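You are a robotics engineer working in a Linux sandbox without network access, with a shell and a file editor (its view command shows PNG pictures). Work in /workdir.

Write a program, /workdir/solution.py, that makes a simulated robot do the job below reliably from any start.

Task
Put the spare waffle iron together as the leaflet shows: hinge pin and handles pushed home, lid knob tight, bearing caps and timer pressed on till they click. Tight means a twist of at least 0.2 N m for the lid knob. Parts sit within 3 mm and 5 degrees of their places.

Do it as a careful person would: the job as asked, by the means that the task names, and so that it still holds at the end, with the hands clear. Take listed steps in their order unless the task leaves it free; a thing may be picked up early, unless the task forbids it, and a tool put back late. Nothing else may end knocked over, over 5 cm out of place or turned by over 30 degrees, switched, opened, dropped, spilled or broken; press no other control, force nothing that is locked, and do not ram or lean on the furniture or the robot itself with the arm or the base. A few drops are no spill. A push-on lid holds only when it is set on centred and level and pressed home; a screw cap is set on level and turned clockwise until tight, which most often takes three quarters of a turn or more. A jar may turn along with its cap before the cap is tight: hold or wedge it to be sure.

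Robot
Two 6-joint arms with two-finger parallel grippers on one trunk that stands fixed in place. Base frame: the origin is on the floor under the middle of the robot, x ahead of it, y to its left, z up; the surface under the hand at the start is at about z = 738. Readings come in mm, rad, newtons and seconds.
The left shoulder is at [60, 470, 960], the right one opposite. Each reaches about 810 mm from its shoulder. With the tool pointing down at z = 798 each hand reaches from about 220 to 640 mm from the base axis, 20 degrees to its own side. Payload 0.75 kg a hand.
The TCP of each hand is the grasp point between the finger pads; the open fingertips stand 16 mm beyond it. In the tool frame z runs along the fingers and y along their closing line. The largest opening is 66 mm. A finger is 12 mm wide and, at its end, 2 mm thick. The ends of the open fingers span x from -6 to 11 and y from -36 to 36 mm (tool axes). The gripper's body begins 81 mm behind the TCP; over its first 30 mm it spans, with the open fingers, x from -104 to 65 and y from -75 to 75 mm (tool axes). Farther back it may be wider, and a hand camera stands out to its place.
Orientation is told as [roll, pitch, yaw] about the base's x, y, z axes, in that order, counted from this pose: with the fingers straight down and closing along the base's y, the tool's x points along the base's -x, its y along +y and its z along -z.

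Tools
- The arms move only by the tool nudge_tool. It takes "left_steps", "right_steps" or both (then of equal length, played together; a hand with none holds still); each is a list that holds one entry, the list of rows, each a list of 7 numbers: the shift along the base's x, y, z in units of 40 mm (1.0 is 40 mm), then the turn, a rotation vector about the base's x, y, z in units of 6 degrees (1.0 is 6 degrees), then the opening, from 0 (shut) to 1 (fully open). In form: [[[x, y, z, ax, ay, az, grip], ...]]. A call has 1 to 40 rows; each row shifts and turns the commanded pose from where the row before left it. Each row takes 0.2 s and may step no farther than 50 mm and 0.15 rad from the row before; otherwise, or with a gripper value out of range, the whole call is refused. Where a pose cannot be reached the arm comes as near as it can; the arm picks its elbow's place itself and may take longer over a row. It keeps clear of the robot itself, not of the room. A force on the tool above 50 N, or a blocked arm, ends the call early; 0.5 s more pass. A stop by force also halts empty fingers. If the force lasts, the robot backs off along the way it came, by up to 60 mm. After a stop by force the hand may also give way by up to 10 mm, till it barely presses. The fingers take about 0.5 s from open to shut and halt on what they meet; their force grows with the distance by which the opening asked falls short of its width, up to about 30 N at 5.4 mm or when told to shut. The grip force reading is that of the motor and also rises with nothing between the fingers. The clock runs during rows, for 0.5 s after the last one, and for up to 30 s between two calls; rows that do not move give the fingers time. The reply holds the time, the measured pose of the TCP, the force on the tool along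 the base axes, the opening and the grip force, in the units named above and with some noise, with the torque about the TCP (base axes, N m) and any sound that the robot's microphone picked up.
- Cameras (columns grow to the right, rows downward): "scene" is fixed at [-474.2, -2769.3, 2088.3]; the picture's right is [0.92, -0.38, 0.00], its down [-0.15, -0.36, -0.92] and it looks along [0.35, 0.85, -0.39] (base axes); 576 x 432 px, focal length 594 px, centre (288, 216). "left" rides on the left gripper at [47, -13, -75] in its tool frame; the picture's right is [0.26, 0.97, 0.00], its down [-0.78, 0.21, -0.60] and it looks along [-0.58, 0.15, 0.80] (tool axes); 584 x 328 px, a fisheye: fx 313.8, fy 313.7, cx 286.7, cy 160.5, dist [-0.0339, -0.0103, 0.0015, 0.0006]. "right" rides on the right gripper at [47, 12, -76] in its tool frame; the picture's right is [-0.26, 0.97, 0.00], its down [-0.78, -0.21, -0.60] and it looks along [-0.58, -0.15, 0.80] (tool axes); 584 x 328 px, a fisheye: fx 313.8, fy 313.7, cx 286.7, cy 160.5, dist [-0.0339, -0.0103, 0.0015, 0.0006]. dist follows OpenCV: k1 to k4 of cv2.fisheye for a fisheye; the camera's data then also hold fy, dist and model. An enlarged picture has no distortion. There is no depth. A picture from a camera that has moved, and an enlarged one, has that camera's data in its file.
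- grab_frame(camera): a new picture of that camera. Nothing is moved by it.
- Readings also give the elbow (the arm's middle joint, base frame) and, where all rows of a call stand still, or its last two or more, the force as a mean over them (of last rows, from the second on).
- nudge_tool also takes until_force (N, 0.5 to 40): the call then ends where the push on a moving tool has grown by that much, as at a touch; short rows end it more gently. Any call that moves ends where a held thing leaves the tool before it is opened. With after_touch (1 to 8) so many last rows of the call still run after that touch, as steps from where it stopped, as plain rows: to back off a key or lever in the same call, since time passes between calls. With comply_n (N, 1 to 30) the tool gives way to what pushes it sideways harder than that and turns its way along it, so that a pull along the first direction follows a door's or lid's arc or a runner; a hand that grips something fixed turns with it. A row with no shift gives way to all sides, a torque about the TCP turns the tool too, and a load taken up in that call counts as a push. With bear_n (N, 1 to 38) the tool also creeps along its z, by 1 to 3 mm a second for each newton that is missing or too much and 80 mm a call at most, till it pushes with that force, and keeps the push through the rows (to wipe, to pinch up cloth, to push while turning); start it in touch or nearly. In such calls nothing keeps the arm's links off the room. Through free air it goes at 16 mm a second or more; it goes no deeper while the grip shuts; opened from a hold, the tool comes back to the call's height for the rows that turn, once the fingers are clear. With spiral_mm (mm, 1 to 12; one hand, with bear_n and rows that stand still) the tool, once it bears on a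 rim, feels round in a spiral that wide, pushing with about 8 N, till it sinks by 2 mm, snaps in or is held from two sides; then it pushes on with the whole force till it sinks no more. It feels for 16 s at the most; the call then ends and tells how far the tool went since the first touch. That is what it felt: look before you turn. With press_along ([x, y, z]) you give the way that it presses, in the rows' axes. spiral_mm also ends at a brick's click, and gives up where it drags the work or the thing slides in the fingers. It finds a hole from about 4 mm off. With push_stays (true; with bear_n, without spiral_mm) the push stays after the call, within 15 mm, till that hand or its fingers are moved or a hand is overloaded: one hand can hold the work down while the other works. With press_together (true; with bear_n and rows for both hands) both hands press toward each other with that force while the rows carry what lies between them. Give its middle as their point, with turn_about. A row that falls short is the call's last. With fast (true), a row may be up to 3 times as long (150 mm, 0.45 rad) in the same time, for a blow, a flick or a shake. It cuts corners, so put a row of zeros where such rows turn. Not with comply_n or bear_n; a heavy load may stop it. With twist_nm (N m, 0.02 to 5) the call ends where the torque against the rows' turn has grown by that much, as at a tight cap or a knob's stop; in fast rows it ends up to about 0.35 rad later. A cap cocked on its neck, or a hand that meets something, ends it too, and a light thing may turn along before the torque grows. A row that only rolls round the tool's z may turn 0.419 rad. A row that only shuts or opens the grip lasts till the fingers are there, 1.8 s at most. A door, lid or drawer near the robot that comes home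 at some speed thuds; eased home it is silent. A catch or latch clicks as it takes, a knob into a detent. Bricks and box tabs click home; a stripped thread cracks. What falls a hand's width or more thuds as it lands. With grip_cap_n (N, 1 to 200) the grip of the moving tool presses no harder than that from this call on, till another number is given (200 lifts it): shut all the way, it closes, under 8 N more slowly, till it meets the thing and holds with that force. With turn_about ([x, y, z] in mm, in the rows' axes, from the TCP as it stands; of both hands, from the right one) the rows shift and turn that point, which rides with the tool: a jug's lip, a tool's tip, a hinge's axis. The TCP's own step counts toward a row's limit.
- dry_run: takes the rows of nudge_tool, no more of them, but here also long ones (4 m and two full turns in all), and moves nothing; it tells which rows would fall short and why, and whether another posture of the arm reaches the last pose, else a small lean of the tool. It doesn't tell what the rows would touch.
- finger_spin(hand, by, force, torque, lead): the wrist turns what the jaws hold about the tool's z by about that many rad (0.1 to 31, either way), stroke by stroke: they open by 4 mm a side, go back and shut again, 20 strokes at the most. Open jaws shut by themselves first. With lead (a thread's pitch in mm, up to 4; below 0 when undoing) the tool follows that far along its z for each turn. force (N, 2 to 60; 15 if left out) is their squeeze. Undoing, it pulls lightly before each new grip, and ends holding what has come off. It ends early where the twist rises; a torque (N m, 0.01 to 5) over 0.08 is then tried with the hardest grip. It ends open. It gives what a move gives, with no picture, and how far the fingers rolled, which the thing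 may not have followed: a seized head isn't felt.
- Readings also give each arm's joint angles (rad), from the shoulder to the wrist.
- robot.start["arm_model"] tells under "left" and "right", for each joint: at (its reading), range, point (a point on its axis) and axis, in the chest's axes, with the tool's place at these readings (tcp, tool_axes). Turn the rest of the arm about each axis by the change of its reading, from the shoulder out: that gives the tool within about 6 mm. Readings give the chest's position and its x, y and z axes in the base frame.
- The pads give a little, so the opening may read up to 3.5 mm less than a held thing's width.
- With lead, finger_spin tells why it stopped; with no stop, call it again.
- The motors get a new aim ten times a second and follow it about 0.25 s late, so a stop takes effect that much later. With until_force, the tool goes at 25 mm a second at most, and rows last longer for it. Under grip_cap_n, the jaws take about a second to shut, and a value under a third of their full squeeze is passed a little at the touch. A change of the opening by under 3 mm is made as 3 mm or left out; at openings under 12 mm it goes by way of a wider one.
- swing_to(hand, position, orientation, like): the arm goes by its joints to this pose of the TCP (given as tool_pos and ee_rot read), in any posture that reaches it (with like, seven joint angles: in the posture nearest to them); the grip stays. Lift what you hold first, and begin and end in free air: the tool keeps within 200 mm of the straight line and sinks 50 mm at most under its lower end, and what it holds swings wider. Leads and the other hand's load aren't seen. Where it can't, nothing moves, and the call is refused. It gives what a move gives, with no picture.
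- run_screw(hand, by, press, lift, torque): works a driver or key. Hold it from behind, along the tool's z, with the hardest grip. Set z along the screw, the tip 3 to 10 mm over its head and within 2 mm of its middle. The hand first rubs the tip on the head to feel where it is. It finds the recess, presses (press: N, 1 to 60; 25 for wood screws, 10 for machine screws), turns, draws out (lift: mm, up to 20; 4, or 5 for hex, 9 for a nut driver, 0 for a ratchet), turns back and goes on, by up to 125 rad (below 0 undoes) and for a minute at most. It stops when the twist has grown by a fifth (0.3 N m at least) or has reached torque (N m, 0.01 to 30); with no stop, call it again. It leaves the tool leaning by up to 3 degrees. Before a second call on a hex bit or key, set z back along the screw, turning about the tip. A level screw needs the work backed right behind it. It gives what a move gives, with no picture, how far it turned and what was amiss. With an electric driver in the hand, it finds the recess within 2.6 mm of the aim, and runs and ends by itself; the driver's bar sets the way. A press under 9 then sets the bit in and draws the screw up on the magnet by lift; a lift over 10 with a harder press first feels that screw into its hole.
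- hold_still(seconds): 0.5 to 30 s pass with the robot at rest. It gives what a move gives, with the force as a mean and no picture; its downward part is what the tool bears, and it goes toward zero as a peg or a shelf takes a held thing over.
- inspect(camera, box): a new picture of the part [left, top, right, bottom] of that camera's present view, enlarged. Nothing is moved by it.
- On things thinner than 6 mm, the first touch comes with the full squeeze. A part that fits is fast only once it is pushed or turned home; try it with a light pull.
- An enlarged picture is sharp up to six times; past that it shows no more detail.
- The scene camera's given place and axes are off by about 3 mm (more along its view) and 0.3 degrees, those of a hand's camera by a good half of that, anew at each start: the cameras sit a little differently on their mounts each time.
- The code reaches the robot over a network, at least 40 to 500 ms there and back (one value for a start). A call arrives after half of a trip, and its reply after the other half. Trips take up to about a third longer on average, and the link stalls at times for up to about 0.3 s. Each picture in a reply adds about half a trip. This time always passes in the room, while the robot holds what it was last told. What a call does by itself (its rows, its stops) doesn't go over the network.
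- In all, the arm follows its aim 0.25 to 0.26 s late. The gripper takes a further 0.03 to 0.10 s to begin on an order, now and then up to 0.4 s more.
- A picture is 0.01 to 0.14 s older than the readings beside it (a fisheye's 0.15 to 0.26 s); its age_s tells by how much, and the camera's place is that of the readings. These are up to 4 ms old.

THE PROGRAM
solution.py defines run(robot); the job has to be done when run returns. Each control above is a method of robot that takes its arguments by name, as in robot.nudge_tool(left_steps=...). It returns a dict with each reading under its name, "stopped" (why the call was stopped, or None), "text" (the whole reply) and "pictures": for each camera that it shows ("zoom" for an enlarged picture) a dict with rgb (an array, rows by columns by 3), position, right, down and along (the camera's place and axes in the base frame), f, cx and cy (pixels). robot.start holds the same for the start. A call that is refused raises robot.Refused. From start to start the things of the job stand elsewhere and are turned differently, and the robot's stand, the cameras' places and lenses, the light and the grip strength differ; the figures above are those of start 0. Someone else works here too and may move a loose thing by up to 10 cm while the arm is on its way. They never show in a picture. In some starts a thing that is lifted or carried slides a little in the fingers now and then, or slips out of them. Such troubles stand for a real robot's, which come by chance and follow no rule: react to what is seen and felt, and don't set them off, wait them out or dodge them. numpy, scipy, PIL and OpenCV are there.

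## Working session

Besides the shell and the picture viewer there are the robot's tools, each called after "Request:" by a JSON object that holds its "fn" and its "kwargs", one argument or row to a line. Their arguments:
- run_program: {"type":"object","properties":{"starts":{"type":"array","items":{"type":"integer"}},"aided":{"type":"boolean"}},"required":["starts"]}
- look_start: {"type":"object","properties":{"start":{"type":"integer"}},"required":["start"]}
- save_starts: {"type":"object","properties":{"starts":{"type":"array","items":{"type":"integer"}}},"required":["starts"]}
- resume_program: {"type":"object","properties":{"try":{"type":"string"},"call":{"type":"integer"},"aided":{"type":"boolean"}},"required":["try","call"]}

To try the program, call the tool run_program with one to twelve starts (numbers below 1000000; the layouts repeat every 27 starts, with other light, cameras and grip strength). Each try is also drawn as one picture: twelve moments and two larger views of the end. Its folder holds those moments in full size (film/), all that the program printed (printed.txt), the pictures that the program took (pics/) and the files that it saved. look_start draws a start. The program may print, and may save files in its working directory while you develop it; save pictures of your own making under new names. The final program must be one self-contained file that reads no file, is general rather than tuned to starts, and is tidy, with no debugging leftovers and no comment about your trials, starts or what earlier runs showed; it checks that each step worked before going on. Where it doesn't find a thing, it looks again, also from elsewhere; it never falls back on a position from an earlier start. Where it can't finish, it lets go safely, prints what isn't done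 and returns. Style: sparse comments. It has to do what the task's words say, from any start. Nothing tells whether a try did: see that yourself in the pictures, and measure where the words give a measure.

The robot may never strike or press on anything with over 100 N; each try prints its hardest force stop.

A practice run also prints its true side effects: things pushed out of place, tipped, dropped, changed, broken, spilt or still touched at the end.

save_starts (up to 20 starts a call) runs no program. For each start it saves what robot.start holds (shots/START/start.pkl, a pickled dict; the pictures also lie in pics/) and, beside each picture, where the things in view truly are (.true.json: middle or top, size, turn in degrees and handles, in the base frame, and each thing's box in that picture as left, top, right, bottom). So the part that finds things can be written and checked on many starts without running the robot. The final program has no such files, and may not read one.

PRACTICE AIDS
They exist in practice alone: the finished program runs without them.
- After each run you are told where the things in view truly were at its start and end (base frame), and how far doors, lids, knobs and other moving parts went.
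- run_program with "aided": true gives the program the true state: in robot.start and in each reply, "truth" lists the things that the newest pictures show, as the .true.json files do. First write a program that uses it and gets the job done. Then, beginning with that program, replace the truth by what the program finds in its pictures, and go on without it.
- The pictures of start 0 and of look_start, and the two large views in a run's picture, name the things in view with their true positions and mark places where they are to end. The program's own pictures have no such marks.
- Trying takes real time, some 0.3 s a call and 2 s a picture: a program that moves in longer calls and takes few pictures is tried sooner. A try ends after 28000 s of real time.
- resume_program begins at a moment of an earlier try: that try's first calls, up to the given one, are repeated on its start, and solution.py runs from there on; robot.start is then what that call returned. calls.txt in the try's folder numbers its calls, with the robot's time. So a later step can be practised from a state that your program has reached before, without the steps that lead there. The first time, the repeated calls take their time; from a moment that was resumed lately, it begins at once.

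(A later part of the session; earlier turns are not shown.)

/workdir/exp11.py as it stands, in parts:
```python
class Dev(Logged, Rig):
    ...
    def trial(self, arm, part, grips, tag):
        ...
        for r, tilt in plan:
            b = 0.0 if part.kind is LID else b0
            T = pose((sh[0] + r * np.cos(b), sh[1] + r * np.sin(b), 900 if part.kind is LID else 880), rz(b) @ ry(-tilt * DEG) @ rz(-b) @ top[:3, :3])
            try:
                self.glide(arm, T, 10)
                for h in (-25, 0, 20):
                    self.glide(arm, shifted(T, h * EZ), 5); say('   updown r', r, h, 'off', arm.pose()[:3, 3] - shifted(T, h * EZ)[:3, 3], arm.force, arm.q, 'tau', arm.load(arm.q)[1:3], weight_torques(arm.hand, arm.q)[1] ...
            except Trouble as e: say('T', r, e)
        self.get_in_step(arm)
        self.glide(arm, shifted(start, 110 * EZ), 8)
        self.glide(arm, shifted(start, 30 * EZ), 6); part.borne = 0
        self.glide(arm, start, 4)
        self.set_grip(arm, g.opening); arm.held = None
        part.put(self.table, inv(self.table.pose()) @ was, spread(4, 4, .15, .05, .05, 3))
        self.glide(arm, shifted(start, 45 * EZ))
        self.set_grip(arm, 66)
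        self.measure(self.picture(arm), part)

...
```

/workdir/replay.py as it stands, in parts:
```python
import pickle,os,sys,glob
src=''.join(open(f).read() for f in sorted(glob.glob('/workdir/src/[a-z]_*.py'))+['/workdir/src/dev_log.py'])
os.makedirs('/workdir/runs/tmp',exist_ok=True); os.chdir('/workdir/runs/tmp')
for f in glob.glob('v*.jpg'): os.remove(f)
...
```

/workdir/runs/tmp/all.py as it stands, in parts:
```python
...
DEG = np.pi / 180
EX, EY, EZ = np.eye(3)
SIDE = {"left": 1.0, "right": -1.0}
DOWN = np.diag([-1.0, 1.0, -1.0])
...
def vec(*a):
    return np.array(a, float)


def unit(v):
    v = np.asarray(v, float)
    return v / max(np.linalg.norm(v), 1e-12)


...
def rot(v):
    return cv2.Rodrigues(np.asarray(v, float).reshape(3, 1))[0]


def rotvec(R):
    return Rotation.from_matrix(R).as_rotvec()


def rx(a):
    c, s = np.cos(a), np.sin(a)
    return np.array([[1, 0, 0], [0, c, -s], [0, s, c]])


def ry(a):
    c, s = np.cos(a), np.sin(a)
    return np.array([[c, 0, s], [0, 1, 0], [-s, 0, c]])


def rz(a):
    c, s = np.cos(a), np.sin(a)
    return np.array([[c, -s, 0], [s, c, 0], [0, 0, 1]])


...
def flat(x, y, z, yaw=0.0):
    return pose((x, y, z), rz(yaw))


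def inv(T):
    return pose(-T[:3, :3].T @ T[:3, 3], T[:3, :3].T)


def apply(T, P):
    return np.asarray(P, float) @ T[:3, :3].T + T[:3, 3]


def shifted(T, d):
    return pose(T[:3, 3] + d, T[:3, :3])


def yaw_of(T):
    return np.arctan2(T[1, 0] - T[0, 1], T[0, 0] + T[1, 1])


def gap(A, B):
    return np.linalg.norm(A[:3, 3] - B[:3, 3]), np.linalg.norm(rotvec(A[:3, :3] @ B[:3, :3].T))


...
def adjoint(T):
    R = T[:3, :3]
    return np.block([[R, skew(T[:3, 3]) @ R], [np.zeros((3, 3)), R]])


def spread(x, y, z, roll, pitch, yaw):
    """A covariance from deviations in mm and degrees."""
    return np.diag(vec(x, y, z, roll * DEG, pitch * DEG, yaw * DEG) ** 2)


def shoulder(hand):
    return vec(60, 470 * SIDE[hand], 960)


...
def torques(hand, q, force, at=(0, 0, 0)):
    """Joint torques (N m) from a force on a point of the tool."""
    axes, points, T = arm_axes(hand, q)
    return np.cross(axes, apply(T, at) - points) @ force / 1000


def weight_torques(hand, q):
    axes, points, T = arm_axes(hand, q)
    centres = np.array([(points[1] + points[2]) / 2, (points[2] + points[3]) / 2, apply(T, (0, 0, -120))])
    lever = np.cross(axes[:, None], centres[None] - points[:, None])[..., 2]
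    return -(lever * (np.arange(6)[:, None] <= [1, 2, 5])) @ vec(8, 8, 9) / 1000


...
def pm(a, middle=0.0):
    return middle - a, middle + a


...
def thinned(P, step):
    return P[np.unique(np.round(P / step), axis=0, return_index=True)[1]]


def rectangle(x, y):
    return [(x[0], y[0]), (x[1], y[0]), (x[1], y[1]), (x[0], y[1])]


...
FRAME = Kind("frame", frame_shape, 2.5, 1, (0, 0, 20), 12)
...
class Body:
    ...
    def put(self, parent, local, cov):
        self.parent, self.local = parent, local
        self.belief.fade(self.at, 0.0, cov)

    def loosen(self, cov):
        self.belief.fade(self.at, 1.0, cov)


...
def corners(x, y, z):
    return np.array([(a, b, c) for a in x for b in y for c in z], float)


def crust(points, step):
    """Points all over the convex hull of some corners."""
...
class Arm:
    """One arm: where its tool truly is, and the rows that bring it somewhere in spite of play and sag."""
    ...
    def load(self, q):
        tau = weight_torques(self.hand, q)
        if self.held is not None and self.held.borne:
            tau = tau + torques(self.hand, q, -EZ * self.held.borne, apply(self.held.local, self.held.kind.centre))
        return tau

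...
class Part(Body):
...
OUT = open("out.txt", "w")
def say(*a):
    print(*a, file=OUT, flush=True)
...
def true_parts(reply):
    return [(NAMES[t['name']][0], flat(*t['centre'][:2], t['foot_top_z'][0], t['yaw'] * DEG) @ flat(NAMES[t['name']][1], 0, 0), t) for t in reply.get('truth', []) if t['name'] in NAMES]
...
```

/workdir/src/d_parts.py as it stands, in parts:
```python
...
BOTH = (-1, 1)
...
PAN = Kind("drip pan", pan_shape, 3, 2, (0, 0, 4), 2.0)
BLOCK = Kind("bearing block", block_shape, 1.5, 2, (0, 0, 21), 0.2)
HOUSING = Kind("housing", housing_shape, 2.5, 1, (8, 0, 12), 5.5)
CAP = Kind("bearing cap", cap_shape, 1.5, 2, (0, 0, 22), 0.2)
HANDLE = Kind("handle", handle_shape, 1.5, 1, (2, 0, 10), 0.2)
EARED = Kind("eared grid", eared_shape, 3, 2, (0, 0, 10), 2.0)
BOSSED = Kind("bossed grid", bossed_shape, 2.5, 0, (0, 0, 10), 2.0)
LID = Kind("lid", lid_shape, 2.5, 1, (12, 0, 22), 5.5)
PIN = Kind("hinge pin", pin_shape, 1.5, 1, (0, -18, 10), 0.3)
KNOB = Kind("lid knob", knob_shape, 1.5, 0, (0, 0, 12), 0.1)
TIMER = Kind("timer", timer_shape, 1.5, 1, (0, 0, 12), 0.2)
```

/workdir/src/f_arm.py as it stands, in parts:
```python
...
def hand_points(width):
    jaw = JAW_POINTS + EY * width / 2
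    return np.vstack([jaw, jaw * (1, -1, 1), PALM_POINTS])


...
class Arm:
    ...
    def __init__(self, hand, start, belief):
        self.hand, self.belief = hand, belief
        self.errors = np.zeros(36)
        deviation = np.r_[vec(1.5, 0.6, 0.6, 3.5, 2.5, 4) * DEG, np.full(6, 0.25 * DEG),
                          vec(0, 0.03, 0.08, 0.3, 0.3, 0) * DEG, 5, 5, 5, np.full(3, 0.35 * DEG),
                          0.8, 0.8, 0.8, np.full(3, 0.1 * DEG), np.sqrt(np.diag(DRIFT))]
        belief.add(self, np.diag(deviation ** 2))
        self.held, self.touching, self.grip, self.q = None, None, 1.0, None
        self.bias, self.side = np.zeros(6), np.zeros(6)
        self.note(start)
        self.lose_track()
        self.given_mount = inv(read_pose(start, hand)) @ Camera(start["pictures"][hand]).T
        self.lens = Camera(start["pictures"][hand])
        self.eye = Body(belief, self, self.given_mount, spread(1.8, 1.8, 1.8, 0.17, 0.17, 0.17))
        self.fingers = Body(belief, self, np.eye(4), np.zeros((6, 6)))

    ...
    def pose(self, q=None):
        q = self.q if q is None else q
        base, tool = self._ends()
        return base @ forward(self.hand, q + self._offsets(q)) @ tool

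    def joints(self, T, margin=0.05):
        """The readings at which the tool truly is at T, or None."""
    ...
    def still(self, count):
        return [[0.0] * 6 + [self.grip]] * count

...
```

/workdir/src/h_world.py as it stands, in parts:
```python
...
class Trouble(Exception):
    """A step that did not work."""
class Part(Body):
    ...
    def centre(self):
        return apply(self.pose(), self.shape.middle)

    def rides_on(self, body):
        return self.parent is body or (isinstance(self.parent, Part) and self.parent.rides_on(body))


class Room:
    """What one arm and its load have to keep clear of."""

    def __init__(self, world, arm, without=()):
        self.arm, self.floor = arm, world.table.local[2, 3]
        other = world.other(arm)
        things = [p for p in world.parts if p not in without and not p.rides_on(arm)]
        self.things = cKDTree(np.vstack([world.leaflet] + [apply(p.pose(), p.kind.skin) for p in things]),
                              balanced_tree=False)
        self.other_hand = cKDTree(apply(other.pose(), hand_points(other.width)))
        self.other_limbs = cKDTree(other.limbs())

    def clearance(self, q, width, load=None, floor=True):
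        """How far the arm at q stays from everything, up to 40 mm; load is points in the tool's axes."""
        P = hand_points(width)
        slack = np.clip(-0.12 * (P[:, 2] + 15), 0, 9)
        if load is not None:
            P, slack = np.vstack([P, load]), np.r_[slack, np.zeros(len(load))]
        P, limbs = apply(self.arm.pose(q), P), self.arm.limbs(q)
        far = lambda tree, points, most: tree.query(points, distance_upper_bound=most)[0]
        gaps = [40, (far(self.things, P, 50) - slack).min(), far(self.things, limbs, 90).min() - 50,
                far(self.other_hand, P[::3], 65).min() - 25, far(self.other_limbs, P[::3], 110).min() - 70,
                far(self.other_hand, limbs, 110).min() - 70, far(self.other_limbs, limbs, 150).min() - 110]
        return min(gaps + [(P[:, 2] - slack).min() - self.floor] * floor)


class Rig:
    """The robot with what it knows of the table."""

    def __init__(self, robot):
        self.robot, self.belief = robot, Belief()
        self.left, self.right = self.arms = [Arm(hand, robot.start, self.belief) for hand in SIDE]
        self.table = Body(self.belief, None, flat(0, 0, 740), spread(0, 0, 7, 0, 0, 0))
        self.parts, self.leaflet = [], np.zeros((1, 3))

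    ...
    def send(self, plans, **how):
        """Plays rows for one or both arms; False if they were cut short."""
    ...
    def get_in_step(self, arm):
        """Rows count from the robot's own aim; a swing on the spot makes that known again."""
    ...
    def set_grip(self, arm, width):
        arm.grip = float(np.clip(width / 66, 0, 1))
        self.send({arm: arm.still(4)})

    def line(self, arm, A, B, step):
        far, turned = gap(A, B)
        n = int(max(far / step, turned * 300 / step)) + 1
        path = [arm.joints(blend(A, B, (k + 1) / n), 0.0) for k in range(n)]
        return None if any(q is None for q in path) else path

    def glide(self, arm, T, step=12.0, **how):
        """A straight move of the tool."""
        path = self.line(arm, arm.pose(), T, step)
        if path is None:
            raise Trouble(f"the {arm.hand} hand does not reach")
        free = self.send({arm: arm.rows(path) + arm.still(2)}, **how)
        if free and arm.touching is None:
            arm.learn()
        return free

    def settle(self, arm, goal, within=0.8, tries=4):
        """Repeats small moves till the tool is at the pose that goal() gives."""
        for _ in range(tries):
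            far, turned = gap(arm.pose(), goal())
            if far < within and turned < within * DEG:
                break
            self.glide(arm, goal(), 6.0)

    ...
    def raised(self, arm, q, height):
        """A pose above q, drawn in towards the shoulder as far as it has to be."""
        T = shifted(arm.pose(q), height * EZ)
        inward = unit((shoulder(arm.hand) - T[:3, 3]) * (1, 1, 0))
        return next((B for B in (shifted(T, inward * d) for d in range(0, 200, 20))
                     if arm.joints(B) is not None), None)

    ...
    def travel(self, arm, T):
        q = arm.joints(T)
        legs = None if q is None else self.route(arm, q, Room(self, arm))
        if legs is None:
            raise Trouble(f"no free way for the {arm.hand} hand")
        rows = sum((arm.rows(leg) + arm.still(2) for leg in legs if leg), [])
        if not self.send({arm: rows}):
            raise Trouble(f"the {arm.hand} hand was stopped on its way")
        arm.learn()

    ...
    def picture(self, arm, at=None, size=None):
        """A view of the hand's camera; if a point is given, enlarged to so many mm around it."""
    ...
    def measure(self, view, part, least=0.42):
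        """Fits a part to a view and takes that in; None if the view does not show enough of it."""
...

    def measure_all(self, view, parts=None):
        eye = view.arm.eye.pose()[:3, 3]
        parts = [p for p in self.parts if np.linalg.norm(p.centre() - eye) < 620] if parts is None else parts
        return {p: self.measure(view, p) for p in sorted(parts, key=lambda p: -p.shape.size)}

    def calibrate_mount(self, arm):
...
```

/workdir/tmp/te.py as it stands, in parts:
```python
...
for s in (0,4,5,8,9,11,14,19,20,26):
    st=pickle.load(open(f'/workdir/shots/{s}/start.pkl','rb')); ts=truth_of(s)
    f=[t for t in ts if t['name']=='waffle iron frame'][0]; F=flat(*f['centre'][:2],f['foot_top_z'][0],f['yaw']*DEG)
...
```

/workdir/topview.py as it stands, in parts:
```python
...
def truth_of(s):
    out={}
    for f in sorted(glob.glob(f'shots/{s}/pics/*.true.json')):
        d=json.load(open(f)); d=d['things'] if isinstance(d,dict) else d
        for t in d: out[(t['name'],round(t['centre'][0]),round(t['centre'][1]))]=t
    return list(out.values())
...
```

View /workdir/tmp/a.png

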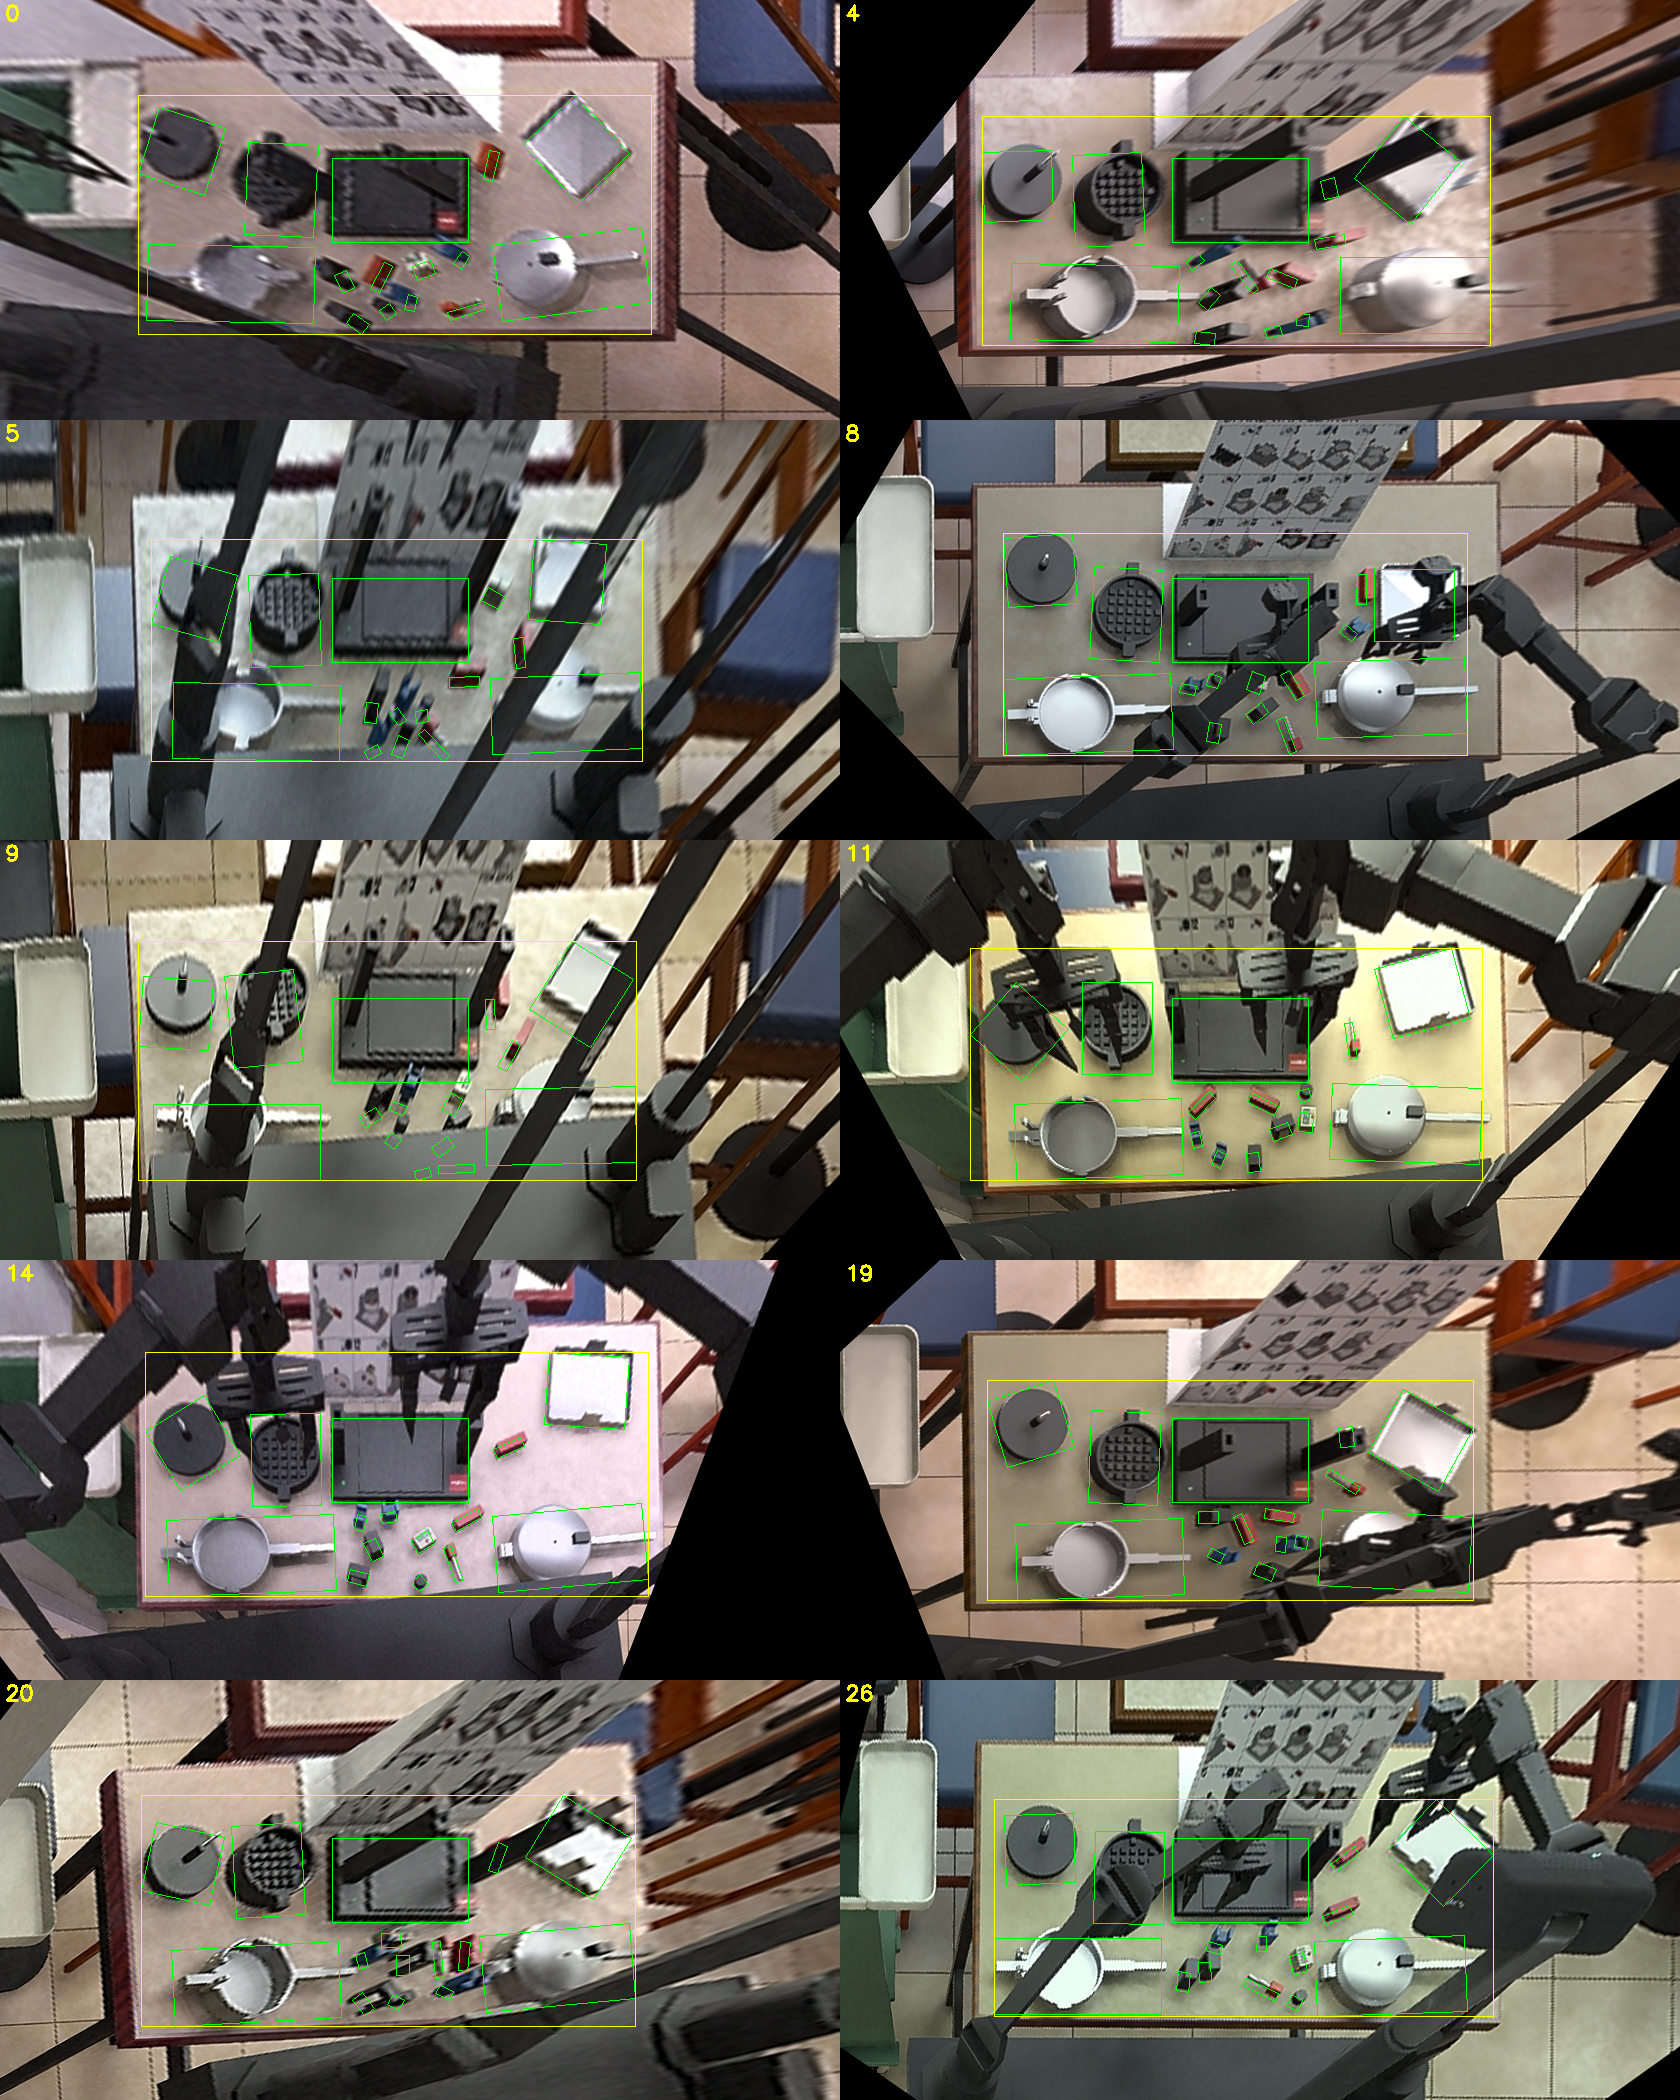

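```bash
cd /workdir && cat > src/i_hands.py <<'E'


# ---------------------------------------------------------------- taking hold and putting down

PAD = vec(3, 0, 9)
STRENGTH = 11.5
SMALL = (BLOCK, CAP, HANDLE, PIN, KNOB, TIMER)


class Grip:
    """A pose of the tool in a part's axes; slant: the part turns so far as the fingers shut."""

    def __init__(self, point, closing, approach, width, cost, play=8.0, slant=0.0, sway=1.0):
        R = np.array([np.cross(closing, approach), closing, approach]).T
        self.shut = pose(point - R @ PAD, R)
        self.T = pose(point - rz(slant) @ R @ PAD, rz(slant) @ R)
        self.width, self.cost, self.slant, self.sway = width, cost, slant, sway
        self.opening = min(66.0, width + 2 * play)


def grips_at(point, closing, width, cost=0.0, lean=50, **how):
    closing = unit(closing)
    return [Grip(vec(*point), k * closing, rot(closing * a) @ -EZ, width, cost, **how)
            for a in np.arange(-lean, min(lean + 1, 180), 10) * DEG for k in BOTH]


def around(step):
    return [vec(np.cos(a), np.sin(a), 0) for a in np.arange(0, 360, step) * DEG]


def every_grip(kind):
    if kind is PAN:
        return [g for k in BOTH for g in
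                grips_at((0, k * 88.5, 24), EY, 3) + grips_at((k * 99, 0, 11.5), EX, 2, 0.3)
                + grips_at((k * 99, 25, 11.5), EX, 2, 0.6) + grips_at((k * 99, -25, 11.5), EX, 2, 0.6)]
    if kind is HOUSING:
        return [g for u in around(15) if u[0] > 0.6 and abs(u[1]) > 0.3
                for g in grips_at(92.2 * u + 15 * EZ, u, 5.5, 0.5 * abs(u[1]), 20, sway=4)]
    if kind is EARED:
        return [g for u in around(10) if abs(u[0]) > 0.3 for g in grips_at(84 * u + 26 * EZ, u, 6, play=6, sway=1.5)]
    if kind is BOSSED:
        return [g for u in around(15)[:12] for g in grips_at((0, 0, 26), u, 22, play=10)]
    if kind is LID:
        return grips_at((48, 0, 43), EY, 22.6, lean=30)
    if kind is BLOCK:
        return grips_at((0, 0, 27), EY, 38, lean=180) + grips_at((0, 0, 23), EX, 24, 0.25, 180)
    if kind is CAP:
        return grips_at((0, 0, 22), EY, 49, lean=180, play=7) + grips_at((0, 0, 33), EX, 31, 0.8, 180)
    if kind is PIN:
        return grips_at((0, -32, 11), EX, 20, lean=180)
    if kind is KNOB:
        return [g for u in around(30)[:6] for g in grips_at((0, 0, 14), u, 30, lean=180)]
    if kind is TIMER:
        return grips_at((0, 0, 13), EY, 36, lean=180) + grips_at((0, 0, 13), EX, 48, 0.3, 180, play=7)
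    return grips_at((10, 0, 11), EY, 24, lean=180)


def askew_grips(kind):
    """Rough grips on a long part that is too far off to be met squarely."""
    if kind not in (HANDLE, PIN):
        return []
    point, closing, width = ((0, 0, 11), EY, 24) if kind is HANDLE else ((0, -30, 11), EX, 20)
    return [g for slant in (-48, -35, -20, 20, 35, 48)
            for g in grips_at(point, closing, width, 0.5 + abs(slant) / 40, play=21, slant=slant * DEG, sway=4)]


def alike(kind, T):
    """All poses in which a part looks as at T."""
    turns = kind.turns or 24
    return [T @ flat(0, 0, 0, 2 * np.pi * k / turns) for k in range(turns)]


def seen_from(T, cov):
    """A covariance given at the pose T of a body's axes, in the body's own axes."""
    return adjoint(T) @ cov @ adjoint(T).T


def lying(local, shift, turn):
    return seen_from(pose(R=local[:3, :3].T), spread(shift, shift, 0.15, 0.05, 0.05, turn))


class Hands(Rig):
    def effort(self, arm, q, weight):
        return weight_torques(arm.hand, q)[1] + torques(arm.hand, q, -EZ * weight)[1]

    def stance(self, arm, T, weight=0.0):
        """How awkward a pose of the tool is; infinite if it is out of reach."""
        q = arm.joints(T) if T[2, 2] < -0.1 else None
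        if q is None:
            return np.inf
        return (0.7 * np.arccos(max(-1.0, min(1.0, -T[2, 2]))) + 0.2 * abs(q[3]) + 0.08 * abs(q[5])
                + 1.5 * max(0, 0.95 - q[2]) + 2 * max(0, 0.55 - q[4])
                + 2 * max(0, self.effort(arm, q, weight) - STRENGTH))

    def choose(self, arms, part, grips, places, way=45 * EZ):
        """The handiest (cost, arm, grip, place) to bring a part to one of the (cost, pose) places, or None."""
        rooms, clear, best = {}, {}, (np.inf,)

        def free(arm, grip, T):
            if arm not in rooms:
                rooms[arm] = Room(self, arm, partner=False)
            return rooms[arm].clearance(arm.joints(T), grip.opening) > 1.0

        picks = []
        for arm in arms:
            for grip in grips:
                T = part.pose() @ grip.T
                cost = grip.cost + self.stance(arm, T)
                if cost < np.inf and arm.joints(T @ pose(-55 * EZ)) is not None:
                    picks.append((cost, arm, grip))
        for first, arm, grip in sorted(picks, key=lambda p: p[0]):
            ends = []
            for extra, place in places:
                if first + extra < best[0]:
                    T = place @ grip.shut
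                    cost = first + extra + max(self.stance(arm, B, part.kind.weight) for B in (T, shifted(T, way)))
                    ends.append((cost, place))
            for cost, place in sorted(ends, key=lambda e: e[0])[:6]:
                if cost >= best[0] or not clear.setdefault((arm, grip), free(arm, grip, part.pose() @ grip.T)):
                    break
                if free(arm, grip, place @ grip.shut):
                    best = cost, arm, grip, place
        return best if len(best) > 1 else None

    def make_way(self, arm, T):
        """Brings the tool to T, with the other arm out of the way if need be."""
        try:
            if Room(self, arm).from_partner(arm.joints(T)) < 30:
                raise Trouble("the other hand is there")
            self.travel(arm, T)
        except Trouble:
            self.rest(self.other(arm))
            self.travel(arm, T)

    def rest(self, arm):
        T = pose((280, 480 * SIDE[arm.hand], 1030), DOWN)
        if arm.touching is None and gap(arm.pose(), T)[0] > 40:
            self.travel(arm, T)

    def sight(self, arm, part):
        """Measures a part that is about to be taken, and what lies around it."""
        part.loosen(lying(part.local, 2.5, 2.5))
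        if not self.measure_all(self.picture(arm), first=part)[part]:
            raise Trouble(f"the {part.kind.name} is not where it was")

    def reach_for(self, arm, part, grip):
        at = lambda back: part.pose() @ grip.T @ pose(-back * EZ)
        self.make_way(arm, at(55))
        self.sight(arm, part)
        arm.grip = grip.opening / 66
        self.glide(arm, at(30), 6)
        self.settle(arm, lambda: at(26), 1.5, 3)
        self.glide(arm, at(5), 6)
        arm.touching = part
        self.advance(arm, lambda: at(0), at(0)[:3, 2], 0.0, near=1.0)

    def grasp(self, arm, part, grip):
        self.set_grip(arm, 0)
        if not -5 < arm.width - grip.width < 4:
            self.draw_back(arm, grip.opening)
            raise Trouble(f"the fingers missed the {part.kind.name}")
        off = inv(part.pose() @ grip.T @ pose(PAD)) @ arm.pose() @ pose(PAD)
        off = pose(off[:3, 3] * (1, 0, 1), ry(rotvec(off[:3, :3])[1]))
        part.put(arm, pose(PAD) @ inv(grip.shut @ pose(PAD) @ off), np.zeros((6, 6)))
        arm.held, arm.hold = part, grip
        self.doubt_hold(arm, grip.sway)

    def doubt_hold(self, arm, much):
        part = arm.held
        part.loosen(seen_from(inv(part.local) @ pose(PAD), spread(0.8, 0.25, 0.8, 0.8, 1.5, 0.6) * much ** 2))

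    def lift(self, arm, height=30):
        """Lifts what the hand holds; if it is too far off for the shoulder, slides it nearer first."""
        part = arm.held
        inward = unit((shoulder(arm.hand) - arm.pose()[:3, 3]) * (1, 1, 0))
        for _ in range(8):
            if self.effort(arm, arm.q, part.kind.weight) < STRENGTH:
                break
            self.glide(arm, shifted(arm.pose(), 15 * inward), 5)
        part.borne, arm.touching = part.kind.weight, None
        self.glide(arm, self.raised(arm, arm.q, height), 6)

    def check_hold(self, arm, view, much=1.0):
        part = arm.held
        if arm.width < arm.hold.width - 6:
            raise Trouble(f"the {part.kind.name} slipped out")
        self.doubt_hold(arm, much)
        return self.measure(view, part)

    def take(self, arm, part, grip):
        self.reach_for(arm, part, grip)
        self.grasp(arm, part, grip)
        self.lift(arm)
        self.check_hold(arm, self.picture(arm), grip.sway)

    def advance(self, arm, goal, way, most, firm=0.0, near=0.5, step=4.0):
        """Moves along way till goal() is near and holds against firm newtons, or pushing with most is in vain.

        Returns how far off the goal still is.
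        """
        left = lambda: (goal()[:3, 3] - arm.pose()[:3, 3]) @ way
        force = was = stalls = 0
        for _ in range(40):
            before = left()
            if before < near and (was >= firm or before < -4):
                break
            lead = np.clip(before + 0.3, 0.5, 2.0 if force else step)
            path = self.line(arm, arm.pose(), shifted(goal(), (lead - before) * way), 2.0)
            if path is None:
                break
            path += [path[-1]] * int(abs(force - was) / 3)
            push = np.outer(np.linspace(was, force, len(path) + 1)[1:], way)
            if not self.send({arm: arm.rows(path, push) + arm.still(1)}):
                self.get_in_step(arm)
                break
            was = force
            self.advanced(arm, goal, way, force)
            stalls = stalls + 1 if before - left() < 0.35 * lead else 0
            if stalls and force >= most + 4:
                break
            if stalls or left() < near:
                force = min(most + 4, force + 2 + 0.35 * force)
        arm.pushing = was * way
        return left()

    def advanced(self, arm, goal, way, force):
        pass

    def relax(self, arm):
        """Stops pushing, and stays where the tool is."""
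        arm.side[:] = 0
        count = 1 + int(np.linalg.norm(arm.pushing) / 5)
        self.send({arm: arm.rows([arm.q] * count, np.outer(np.linspace(1, 0, count + 1)[1:], arm.pushing))
                   + arm.still(1)})
        arm.pushing = np.zeros(3)

    def let_go(self, arm, base, local, cov):
        part = arm.held
        part.borne = 0.0
        self.relax(arm)
        part.put(base, local, cov)
        arm.held = None
        self.draw_back(arm, arm.hold.opening)

    def draw_back(self, arm, opening):
        self.set_grip(arm, opening)
        self.glide(arm, arm.pose() @ pose(-30 * EZ), 5)
        arm.touching, arm.grip = None, 1.0
        self.glide(arm, arm.pose() @ pose(-25 * EZ), 8)

    def set_down(self, arm, local):
        """Puts the held part on the table and measures where it lies."""
        part = arm.held
        at = lambda up: shifted(self.table.pose() @ local, up * EZ) @ inv(part.local)
        self.make_way(arm, at(30))
        self.check_hold(arm, self.picture(arm), 1.5)
        self.glide(arm, at(8), 6)
        arm.touching = self.table
        self.advance(arm, lambda: at(0), -EZ, 2.0, 2.0)
        lies = inv(self.table.pose()) @ part.pose() @ inv(local)
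        local = flat(*lies[:2, 3], 0, yaw_of(lies)) @ local
        local[:2, 3] = part.pose()[:2, 3]
        self.let_go(arm, self.table, local, lying(local, 2.0, 2.0))
        self.sight(arm, part)
E
python - <<'E'
import re
p='/workdir/src/h_world.py'; s=open(p).read()
a=s.index('class Room:'); b=s.index('class Rig:')
s=s[:a]+'''class Room:
    """What one arm and its load have to keep clear of."""

    def __init__(self, world, arm, partner=True):
        self.arm, self.floor, self.partner = arm, world.table.local[2, 3], partner
        other = world.other(arm)
        things = [apply(p.pose(), p.kind.skin) for p in world.parts if not p.rides_on(arm)]
        self.things = cKDTree(np.vstack([world.leaflet] + things), balanced_tree=False)
        self.other_hand = cKDTree(apply(other.pose(), hand_points(other.width)))
        self.other_limbs = cKDTree(other.limbs())

    def from_partner(self, q, P=None):
        P, limbs = apply(self.arm.pose(q), hand_points(66))[::3] if P is None else P, self.arm.limbs(q)
        return min(nearest(self.other_hand, P, 65).min() - 25, nearest(self.other_limbs, P, 110).min() - 70,
                   nearest(self.other_hand, limbs, 110).min() - 70, nearest(self.other_limbs, limbs, 150).min() - 110)

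    def clearance(self, q, width, load=None):
        """How far the arm at q stays from everything, up to 40 mm; load is points in the tool's axes."""
        P = hand_points(width)
        slack = np.clip(-0.12 * (P[:, 2] + 15), 0, 9)
        if load is not None:
            P, slack = np.vstack([P, load]), np.r_[slack, np.zeros(len(load))]
        P = apply(self.arm.pose(q), P)
        return min(self.from_partner(q, P[::3]) if self.partner else 40, (nearest(self.things, P, 50) - slack).min(),
                   nearest(self.things, self.arm.limbs(q), 90).min() - 50, (P[:, 2] - slack).min() - self.floor, 40)


def nearest(tree, points, most):
    return tree.query(points, distance_upper_bound=most)[0]


'''+s[b:]
s=s.replace('''    def measure_all(self, view, parts=None):
        eye = view.arm.eye.pose()[:3, 3]
        parts = [p for p in self.parts if np.linalg.norm(p.centre() - eye) < 620] if parts is None else parts
        return {p: self.measure(view, p) for p in sorted(parts, key=lambda p: -p.shape.size)}
''','''    def measure_all(self, view, first=None, within=420):
        eye = view.arm.eye.pose()[:3, 3]
        parts = [p for p in self.parts if p is first or np.linalg.norm(p.centre() - eye) < within]
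        return {p: self.measure(view, p) for p in sorted(parts, key=lambda p: (p is not first, -p.shape.size))}
''')
s=s.replace('''        if path is None:
            raise Trouble(f"the {arm.hand} hand does not reach")
''','''        if path is None:
            raise Trouble(f"the {arm.hand} hand does not reach")
        self.get_in_step(arm)
''')
s=s.replace('''        rows = sum((arm.rows(leg)''','''        self.get_in_step(arm)
        rows = sum((arm.rows(leg)''')
open(p,'w').write(s)
p='/workdir/src/f_arm.py'; s=open(p).read()
s=s.replace("self.held, self.touching, self.grip, self.q = None, None, 1.0, None\n        self.bias, self.side = np.zeros(6), np.zeros(6)","self.held = self.hold = self.touching = self.q = None\n        self.grip, self.bias, self.side, self.pushing = 1.0, np.zeros(6), np.zeros(6), np.zeros(3)")
open(p,'w').write(s)
E
```

```text
(no output)
```

```bash
cd /workdir && cat > src/j_table.py <<'E'


# ---------------------------------------------------------------- making room, and drawing the frame within reach

WORK_X, WORK_Y = 345, -130
CELL = 5.0


class Workplace(Hands):
    def of_kind(self, kind):
        return [p for p in self.parts if p.kind is kind]

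    def plan_table(self):
        """The table reaches at least as far as the parts on it; the frame is to come to its near edge."""
        self.frame, self.housing, self.lid = (self.of_kind(kind)[0] for kind in (FRAME, HOUSING, LID))
        self.axes = flat(*self.frame.local[:2, 3], 0, yaw_of(self.frame.local))
        P = apply(inv(self.axes), np.vstack([apply(p.local, p.kind.coarse) for p in self.parts]))[:, :2]
        self.low, self.high = P.min(0), P.max(0)
        y = min(0, max(self.low[1] + 106, apply(inv(self.axes), (WORK_X, WORK_Y, 0))[1]))
        x = (WORK_Y - apply(self.axes, (0, y, 0))[1]) / self.axes[1, 0]
        self.stops = [vec(0, y), vec(x, y)]
        self.lanes = [(vec(-170, y - 105), vec(170, 105)), (vec(min(x, 0) - 170, y - 105), vec(max(x, 0) + 170, y + 105))]

    def footprint(self, kind, local):
        return thinned(apply(inv(self.axes) @ local, kind.coarse)[:, :2], 8.0)

    def from_lanes(self, P):
        return np.min([np.linalg.norm(P - np.clip(P, low, high), axis=-1) for low, high in self.lanes]
                      + [np.full(P.shape[:-1], 999.0)], axis=0)

    def in_lane(self, part):
        return self.from_lanes(self.footprint(part.kind, part.local)).min() < 14

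    def spots(self, part, rests, apart, ignore=(), also=()):
        """Free poses on the table for a part, each with the room that it has to spare."""
        origin = self.low - 320
        grid = np.moveaxis(np.indices(((self.high + 320 - origin) / CELL).astype(int)), 0, -1) * CELL + origin
        cells = lambda P: tuple(np.clip(np.round((P - origin) / CELL).astype(int), 0, np.array(grid.shape[:2]) - 1).T)
        empty = np.ones(grid.shape[:2], np.uint8)
        for P in [apply(p.pose(), p.kind.skin) for p in self.parts if p is not part and p not in ignore] + [
                self.leaflet, *also]:
            empty[cells(apply(inv(self.axes), P)[:, :2])] = 0
        room = np.minimum(cv2.distanceTransform(empty, cv2.DIST_L2, 5) * CELL - apart, self.from_lanes(grid) - 22)
        on_table = np.minimum(grid - self.low, self.high - grid).min(-1) - 12
        middles = grid[::2, ::2][on_table[::2, ::2] > 0]
        found = []
        for rest in rests:
            P = apply(rest, part.kind.coarse)
            spare = np.full(len(middles), 99.0)
            for field, points in ((room, P), (on_table, P[P[:, 2] < 12])):
                for p in thinned(points[:, :2], 8.0 if part.kind in SMALL else 16.0):
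                    spare = np.minimum(spare, field[cells(middles + p)])
            found += [(s, self.axes @ shifted(rest, (*m, 0))) for s, m in zip(spare, middles) if s > 0]
        return found

    def shift_to(self, part, arms, places, grips=None):
        """Brings a part to the best of some (cost, pose on the table)."""
        places = sorted(places, key=lambda p: p[0])
        places = places[:12] + places[12:400:12]
        plan = self.choose(arms, part, grips or every_grip(part.kind), [(c, self.table.pose() @ T) for c, T in places])
        if plan is None:
            raise Trouble(f"no way to move the {part.kind.name}")
        _, arm, grip, place = plan
        self.take(arm, part, grip)
        self.set_down(arm, inv(self.table.pose()) @ place)

    def park(self, part, also=()):
        """Lays a small part down upright where the right hand reaches it well."""
        rests = [flat(0, 0, 0, a * DEG) for a in (range(0, 360, 30) if part.kind.turns else (0,))]
        places = []
        for spare, T in self.spots(part, rests, 30, also=also):
            out = (T[:3, 3] - shoulder("right"))[:2]
            far = np.linalg.norm(out)
            across = abs(unit(out) @ T[:2, 0 if part.kind is PIN else 1]) if part.kind.turns else 0
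            cost = max(0, far - 490) / 100 * (1 + across) + max(0, 290 - far) / 40 + spare / 40
            places += [(cost, B) for B in ([T] if part.kind.turns else alike(part.kind, T)[::4])]
        self.shift_to(part, self.arms, places, every_grip(part.kind) + askew_grips(part.kind))

    def clear_spot(self, part, local):
        wanted = cKDTree(self.footprint(part.kind, local))
        for p in self.parts:
            if p.kind in SMALL and p.parent is self.table and wanted.query(self.footprint(p.kind, p.local))[0].min() < 28:
                self.park(p, [apply(local, part.kind.skin)])

    def stage_housing(self):
        """Lays the housing where both hands will reach it: its long stem at the frame's front left corner."""
        corner = self.axes @ flat(*self.stops[-1] + (-190, -105), 0)
        small = [p for p in self.parts if p.kind in SMALL]
        places = [(np.linalg.norm(apply(T, (250, 0, 0)) - corner[:3, 3]) / 25 + abs(yaw_of(inv(corner) @ T) + 0.42) * 2, T)
                  for _, T in self.spots(self.housing, [flat(0, 0, 0, -a * DEG) for a in (10, 17, 24, 31)], 16, small)]
        if not places:
            raise Trouble("no room for the housing")
        best = min(places, key=lambda p: p[0])
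        self.clear_spot(self.housing, best[1])
        self.shift_to(self.housing, [self.left], [best])

    def move_lid_aside(self):
        rest = flat(0, 0, 0, yaw_of(inv(self.axes) @ self.lid.local))
        small = [p for p in self.parts if p.kind in SMALL]
        places = [(np.linalg.norm(T[:3, 3] - self.lid.local[:3, 3]) / 100, T)
                  for _, T in self.spots(self.lid, [rest], 14, small)]
        if not places:
            raise Trouble("no room for the lid")
        best = min(places, key=lambda p: p[0])
        self.clear_spot(self.lid, best[1])
        self.shift_to(self.lid, [self.right], [best])

    def make_room(self):
        if self.in_lane(self.lid):
            self.move_lid_aside()
        self.stage_housing()
        while True:
            waiting = [p for p in self.parts if p.kind in SMALL and self.in_lane(p)]
            if not waiting:
                break
            self.park(min(waiting, key=lambda p: p.local[1, 3]))

    def frame_offset(self, stop):
        return apply(self.axes, (*stop, 0)) - self.frame.local[:3, 3]

    def handiest(self, arm, part, grips, shifts):
        """The grip on a part that stays where it is, or slides by the given shifts."""
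        room = Room(self, arm, partner=False)
        rate = lambda g: g.cost + max(self.stance(arm, shifted(part.pose() @ g.T, d)) for d in shifts)
        for grip in sorted(grips, key=rate):
            T = part.pose() @ grip.T
            if rate(grip) < np.inf and arm.joints(T @ pose(-55 * EZ)) is not None and room.clearance(
                    arm.joints(T), grip.opening) > 0.5:
                return grip
        raise Trouble(f"the {arm.hand} hand does not reach the {part.kind.name}")

    def drag_frame(self, arm, stop, press):
        frame, kept, start = self.frame, arm.bias.copy(), arm.pose()
        way = unit(self.frame_offset(stop))
        for _ in range(12):
            left = self.frame_offset(stop)
            if left @ way < 6:
                break
            was = arm.pose()[:3, 3]
            goal = pose((*(was + unit(left) * min(35, np.linalg.norm(left)))[:2], start[2, 3]), start[:3, :3])
            path = self.line(arm, arm.pose(), goal, 4.0)
            if path is None:
                break
            push = 8 * way - press * EZ
            free = self.send({arm: arm.rows(path, np.linspace(arm.pushing, push, len(path))) + arm.still(2)})
            arm.pushing = push
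            self.advanced(arm, lambda: goal, way, 8)
            if free:
                off = arm.q - path[-1]
                arm.bias += 0.5 * off
            frame.local = shifted(frame.local, (arm.pose()[:3, 3] - was) * (1, 1, 0))
            frame.loosen(lying(frame.local, 5, 2.5))
            if not free or not self.measure(self.picture(arm), frame):
                frame.loosen(lying(frame.local, 12, 4))
                break
        arm.bias = kept
        self.relax(arm)

    def pull_frame(self):
        """Hooks the fingertips behind the fence, and draws the frame to the table's near edge."""
        arm, frame, stop = self.right, self.frame, self.stops[0]
        grips = [Grip(vec(0, -84 - 7 * np.sin(a), 18 + 7 * np.cos(a) + 5.5 * np.sin(a)), k * EX, rx(a) @ -EZ, 34, 0)
                 for a in np.arange(0, 41, 5) * DEG for k in BOTH]
        grips = [g for g in grips if g.T[1, 0] < 0]
        grip = self.handiest(arm, frame, grips, (0, self.frame_offset(stop)))
        self.reach_for(arm, frame, grip)
        self.advance(arm, lambda: frame.pose() @ grip.T, -EZ, 6.0, 6.0)
        self.drag_frame(arm, stop, 12)
        self.glide(arm, shifted(arm.pose(), 15 * EZ), 5)
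        self.draw_back(arm, grip.opening)
        self.sight(arm, frame)

    def hold_post(self, arm, shifts=(0,)):
        x = -150 * SIDE[arm.hand]
        grips = grips_at((x, 0, 72), EY, 56, lean=70, play=5) + grips_at((x, 0, 80), EX, 30, 0.3, 70)
        grip = self.handiest(arm, self.frame, grips, shifts)
        self.reach_for(arm, self.frame, grip)
        self.set_grip(arm, 0)
        return grip

    def slide_frame(self):
        offset = self.frame_offset(self.stops[1])
        arm = self.left if offset[1] > 0 else self.right
        grip = self.hold_post(arm, (0, offset))
        self.drag_frame(arm, self.stops[1], 0)
        self.draw_back(arm, grip.opening)
        self.sight(arm, self.frame)

    def bring_frame(self):
        for _ in range(3):
            if self.frame_offset(self.stops[0]) @ self.axes[:3, 1] < -15:
                self.pull_frame()
        for _ in range(3):
            if abs(self.frame_offset(self.stops[1]) @ self.axes[:3, 0]) > 15:
                self.slide_frame()
        self.lanes = []
E
cat > src/dev_kin.py <<'E'

class Kin:
    """kinematic stand-in: arms go exactly where planned, pictures always agree"""
    def send(self, plans, **how):
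        for arm in plans:
            arm.q = arm.last.copy()
            arm.width = 66 * arm.grip if arm.grip > 0 or getattr(arm, 'meets', None) is None else arm.meets
        self.calls += 1
        return True
    calls = pics = 0
    def get_in_step(self, arm): pass
    def picture(self, arm, *a):
        self.pics += 1
        return type('V', (), dict(arm=arm))
    def measure(self, view, part, least=0): return True
    def calibrate_mount(self, arm): pass
    def grasp(self, arm, part, grip):
        arm.meets = grip.width
        super().grasp(arm, part, grip)
    def take(self, arm, part, grip):
        T = part.pose() @ grip.T
        say('  take', part.kind.name, arm.hand, 'r %.0f tilt %.0f slant %.0f' % (np.linalg.norm((T[:3, 3] - shoulder(arm.hand))[:2]), np.arccos(-T[2, 2] * .99999) / DEG, grip.slant / DEG))
        super().take(arm, part, grip)
    def let_go(self, arm, base, local, cov):
        T = arm.pose()
        say('     put', 'r %.0f tilt %.0f effort %.1f' % (np.linalg.norm((T[:3, 3] - shoulder(arm.hand))[:2]), np.arccos(-T[2, 2] * .99999) / DEG, self.effort(arm, arm.q, arm.held.kind.weight)))
        super().let_go(arm, base, local, cov)
for _name in ('learn',): pass
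E
cat > kin.py <<'E'
import pickle,os,sys,glob,traceback
sys.path.insert(0,'/workdir')
from topview import truth_of
TR={s:truth_of(s) for s in range(27)}
src=''.join(open(f).read() for f in sorted(glob.glob('/workdir/src/[a-z]_*.py'))+['/workdir/src/dev_log.py','/workdir/src/dev_kin.py'])
os.makedirs('/workdir/runs/tmp',exist_ok=True); os.chdir('/workdir/runs/tmp'); open('all.py','w').write(src)
exec(compile(src,'all.py','exec'))
Arm.learn=lambda self:None
Top=globals().get('Job',Workplace)
class Dev(Kin,Top): pass
class Fake:
    class Refused(Exception): pass
def draw(w,k=0.33):
    im=np.full((int(760*k),int(1560*k),3),255,np.uint8)
    px=lambda P:((np.c_[680-P[:,1],920-P[:,0]])*k).astype(int)
    for sy in (470,-470): cv2.circle(im,tuple(px(np.array([[60,sy]]))[0].tolist()),int(560*k),(180,220,180),1)
    cv2.polylines(im,[px(apply(w.axes,[(*p,0) for p in rectangle((w.low[0],w.high[0]),(w.low[1],w.high[1]))]))],True,(200,200,200))
    COL={BLOCK:(255,100,0),CAP:(0,0,0),HANDLE:(0,0,255),PIN:(255,0,255),KNOB:(60,60,60),TIMER:(0,160,160)}
    for p in w.parts:
        for u,v in px(apply(p.pose(),p.kind.skin)):
            if 0<=v<im.shape[0] and 0<=u<im.shape[1]: im[v,u]=COL.get(p.kind,(150,150,150))
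    return im
ims=[]
for s in eval(sys.argv[1]):
    f=Fake(); f.start=pickle.load(open(f'/workdir/shots/{s}/start.pkl','rb')); w=Dev(f); t0=time.process_time()
    T=true_parts(dict(truth=TR[s])); zt=T[0][1][2,3]; w.table.local[2,3]=zt
    for k,P,t in T: w.parts.append(Part(w.belief,k,w.table,shifted(P,(0,0,-zt)),spread(3,3,.15,.05,.05,1)))
    w.leaflet=apply(w.of_kind(FRAME)[0].pose(),crust(corners(pm(260),(135,345),(0,275)),12.0))
    say('START',s); res='ok'; im=None
    try:
        for arm in w.arms: w.rest(arm)
        w.plan_table(); w.make_room(); w.bring_frame(); im=draw(w)
        if len(sys.argv)>2: w.assemble()
    except Trouble as e: res=str(e); say('TROUBLE',e); traceback.print_exc(file=OUT)
    print(s,len(T),res,'calls',w.calls,'pics',w.pics,'cpu %.0f'%(time.process_time()-t0),w.frame.pose()[:2,3],flush=True)
    im=draw(w) if im is None else im; cv2.putText(im,'%d %s'%(s,res),(5,15),0,0.5,(0,0,0)); ims.append(im)
while len(ims)%4: ims.append(ims[0]*0)
cv2.imwrite('/workdir/tmp/a.png',np.vstack([np.hstack(ims[i:i+4]) for i in range(0,len(ims),4)]))
E
rm -f tmp/a.png; timeout 560 python kin.py "(0,4,24,26)"; head -40 runs/tmp/out.txt
```

```text
0 15 ok calls 175 pics 45 cpu 11 [ 361.7 -137.1]
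4 15 ok calls 175 pics 47 cpu 7 [ 424.02 -130.  ]
24 15 ok calls 168 pics 46 cpu 9 [ 400.51 -130.  ]
26 15 ok calls 170 pics 46 cpu 9 [ 406.82 -130.  ]
START 0
  take housing left r 272 tilt 0 slant 0
     put r 397 tilt 0 effort 9.0
  take hinge pin right r 324 tilt 0 slant 0
     put r 402 tilt 0 effort 7.0
  take bearing block right r 442 tilt 0 slant 0
     put r 442 tilt 0 effort 7.6
  take timer right r 458 tilt 0 slant 0
     put r 439 tilt 0 effort 7.6
  take bearing block right r 412 tilt 0 slant 0
     put r 490 tilt 0 effort 8.4
  take lid knob right r 440 tilt 0 slant 0
     put r 391 tilt 0 effort 6.7
  take handle right r 511 tilt 0 slant 0
     put r 322 tilt 0 effort 5.6
  take bearing cap right r 479 tilt 0 slant 0
     put r 492 tilt 0 effort 8.5
  take bearing cap right r 568 tilt 0 slant 0
     put r 528 tilt 0 effort 9.1
START 4
  take housing left r 555 tilt 0 slant 0
     put r 470 tilt 0 effort 10.6
  take lid knob right r 337 tilt 0 slant 0
     put r 459 tilt 0 effort 7.9
  take handle right r 445 tilt 0 slant 0
     put r 408 tilt 0 effort 7.0
  take bearing block right r 337 tilt 0 slant 0
     put r 462 tilt 0 effort 7.9
  take hinge pin right r 460 tilt 0 slant 0
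     put r 323 tilt 0 effort 5.6
  take bearing cap right r 497 tilt 0 slant 0
     put r 526 tilt 0 effort 9.0
  take bearing cap right r 433 tilt 0 slant 0
     put r 538 tilt 0 effort 9.2
  take bearing block right r 591 tilt 10 slant 0
     put r 548 tilt 10 effort 9.0
START 24
  take housing left r 469 tilt 0 slant 0
     put r 420 tilt 0 effort 9.4
  take handle right r 432 tilt 0 slant 0
```

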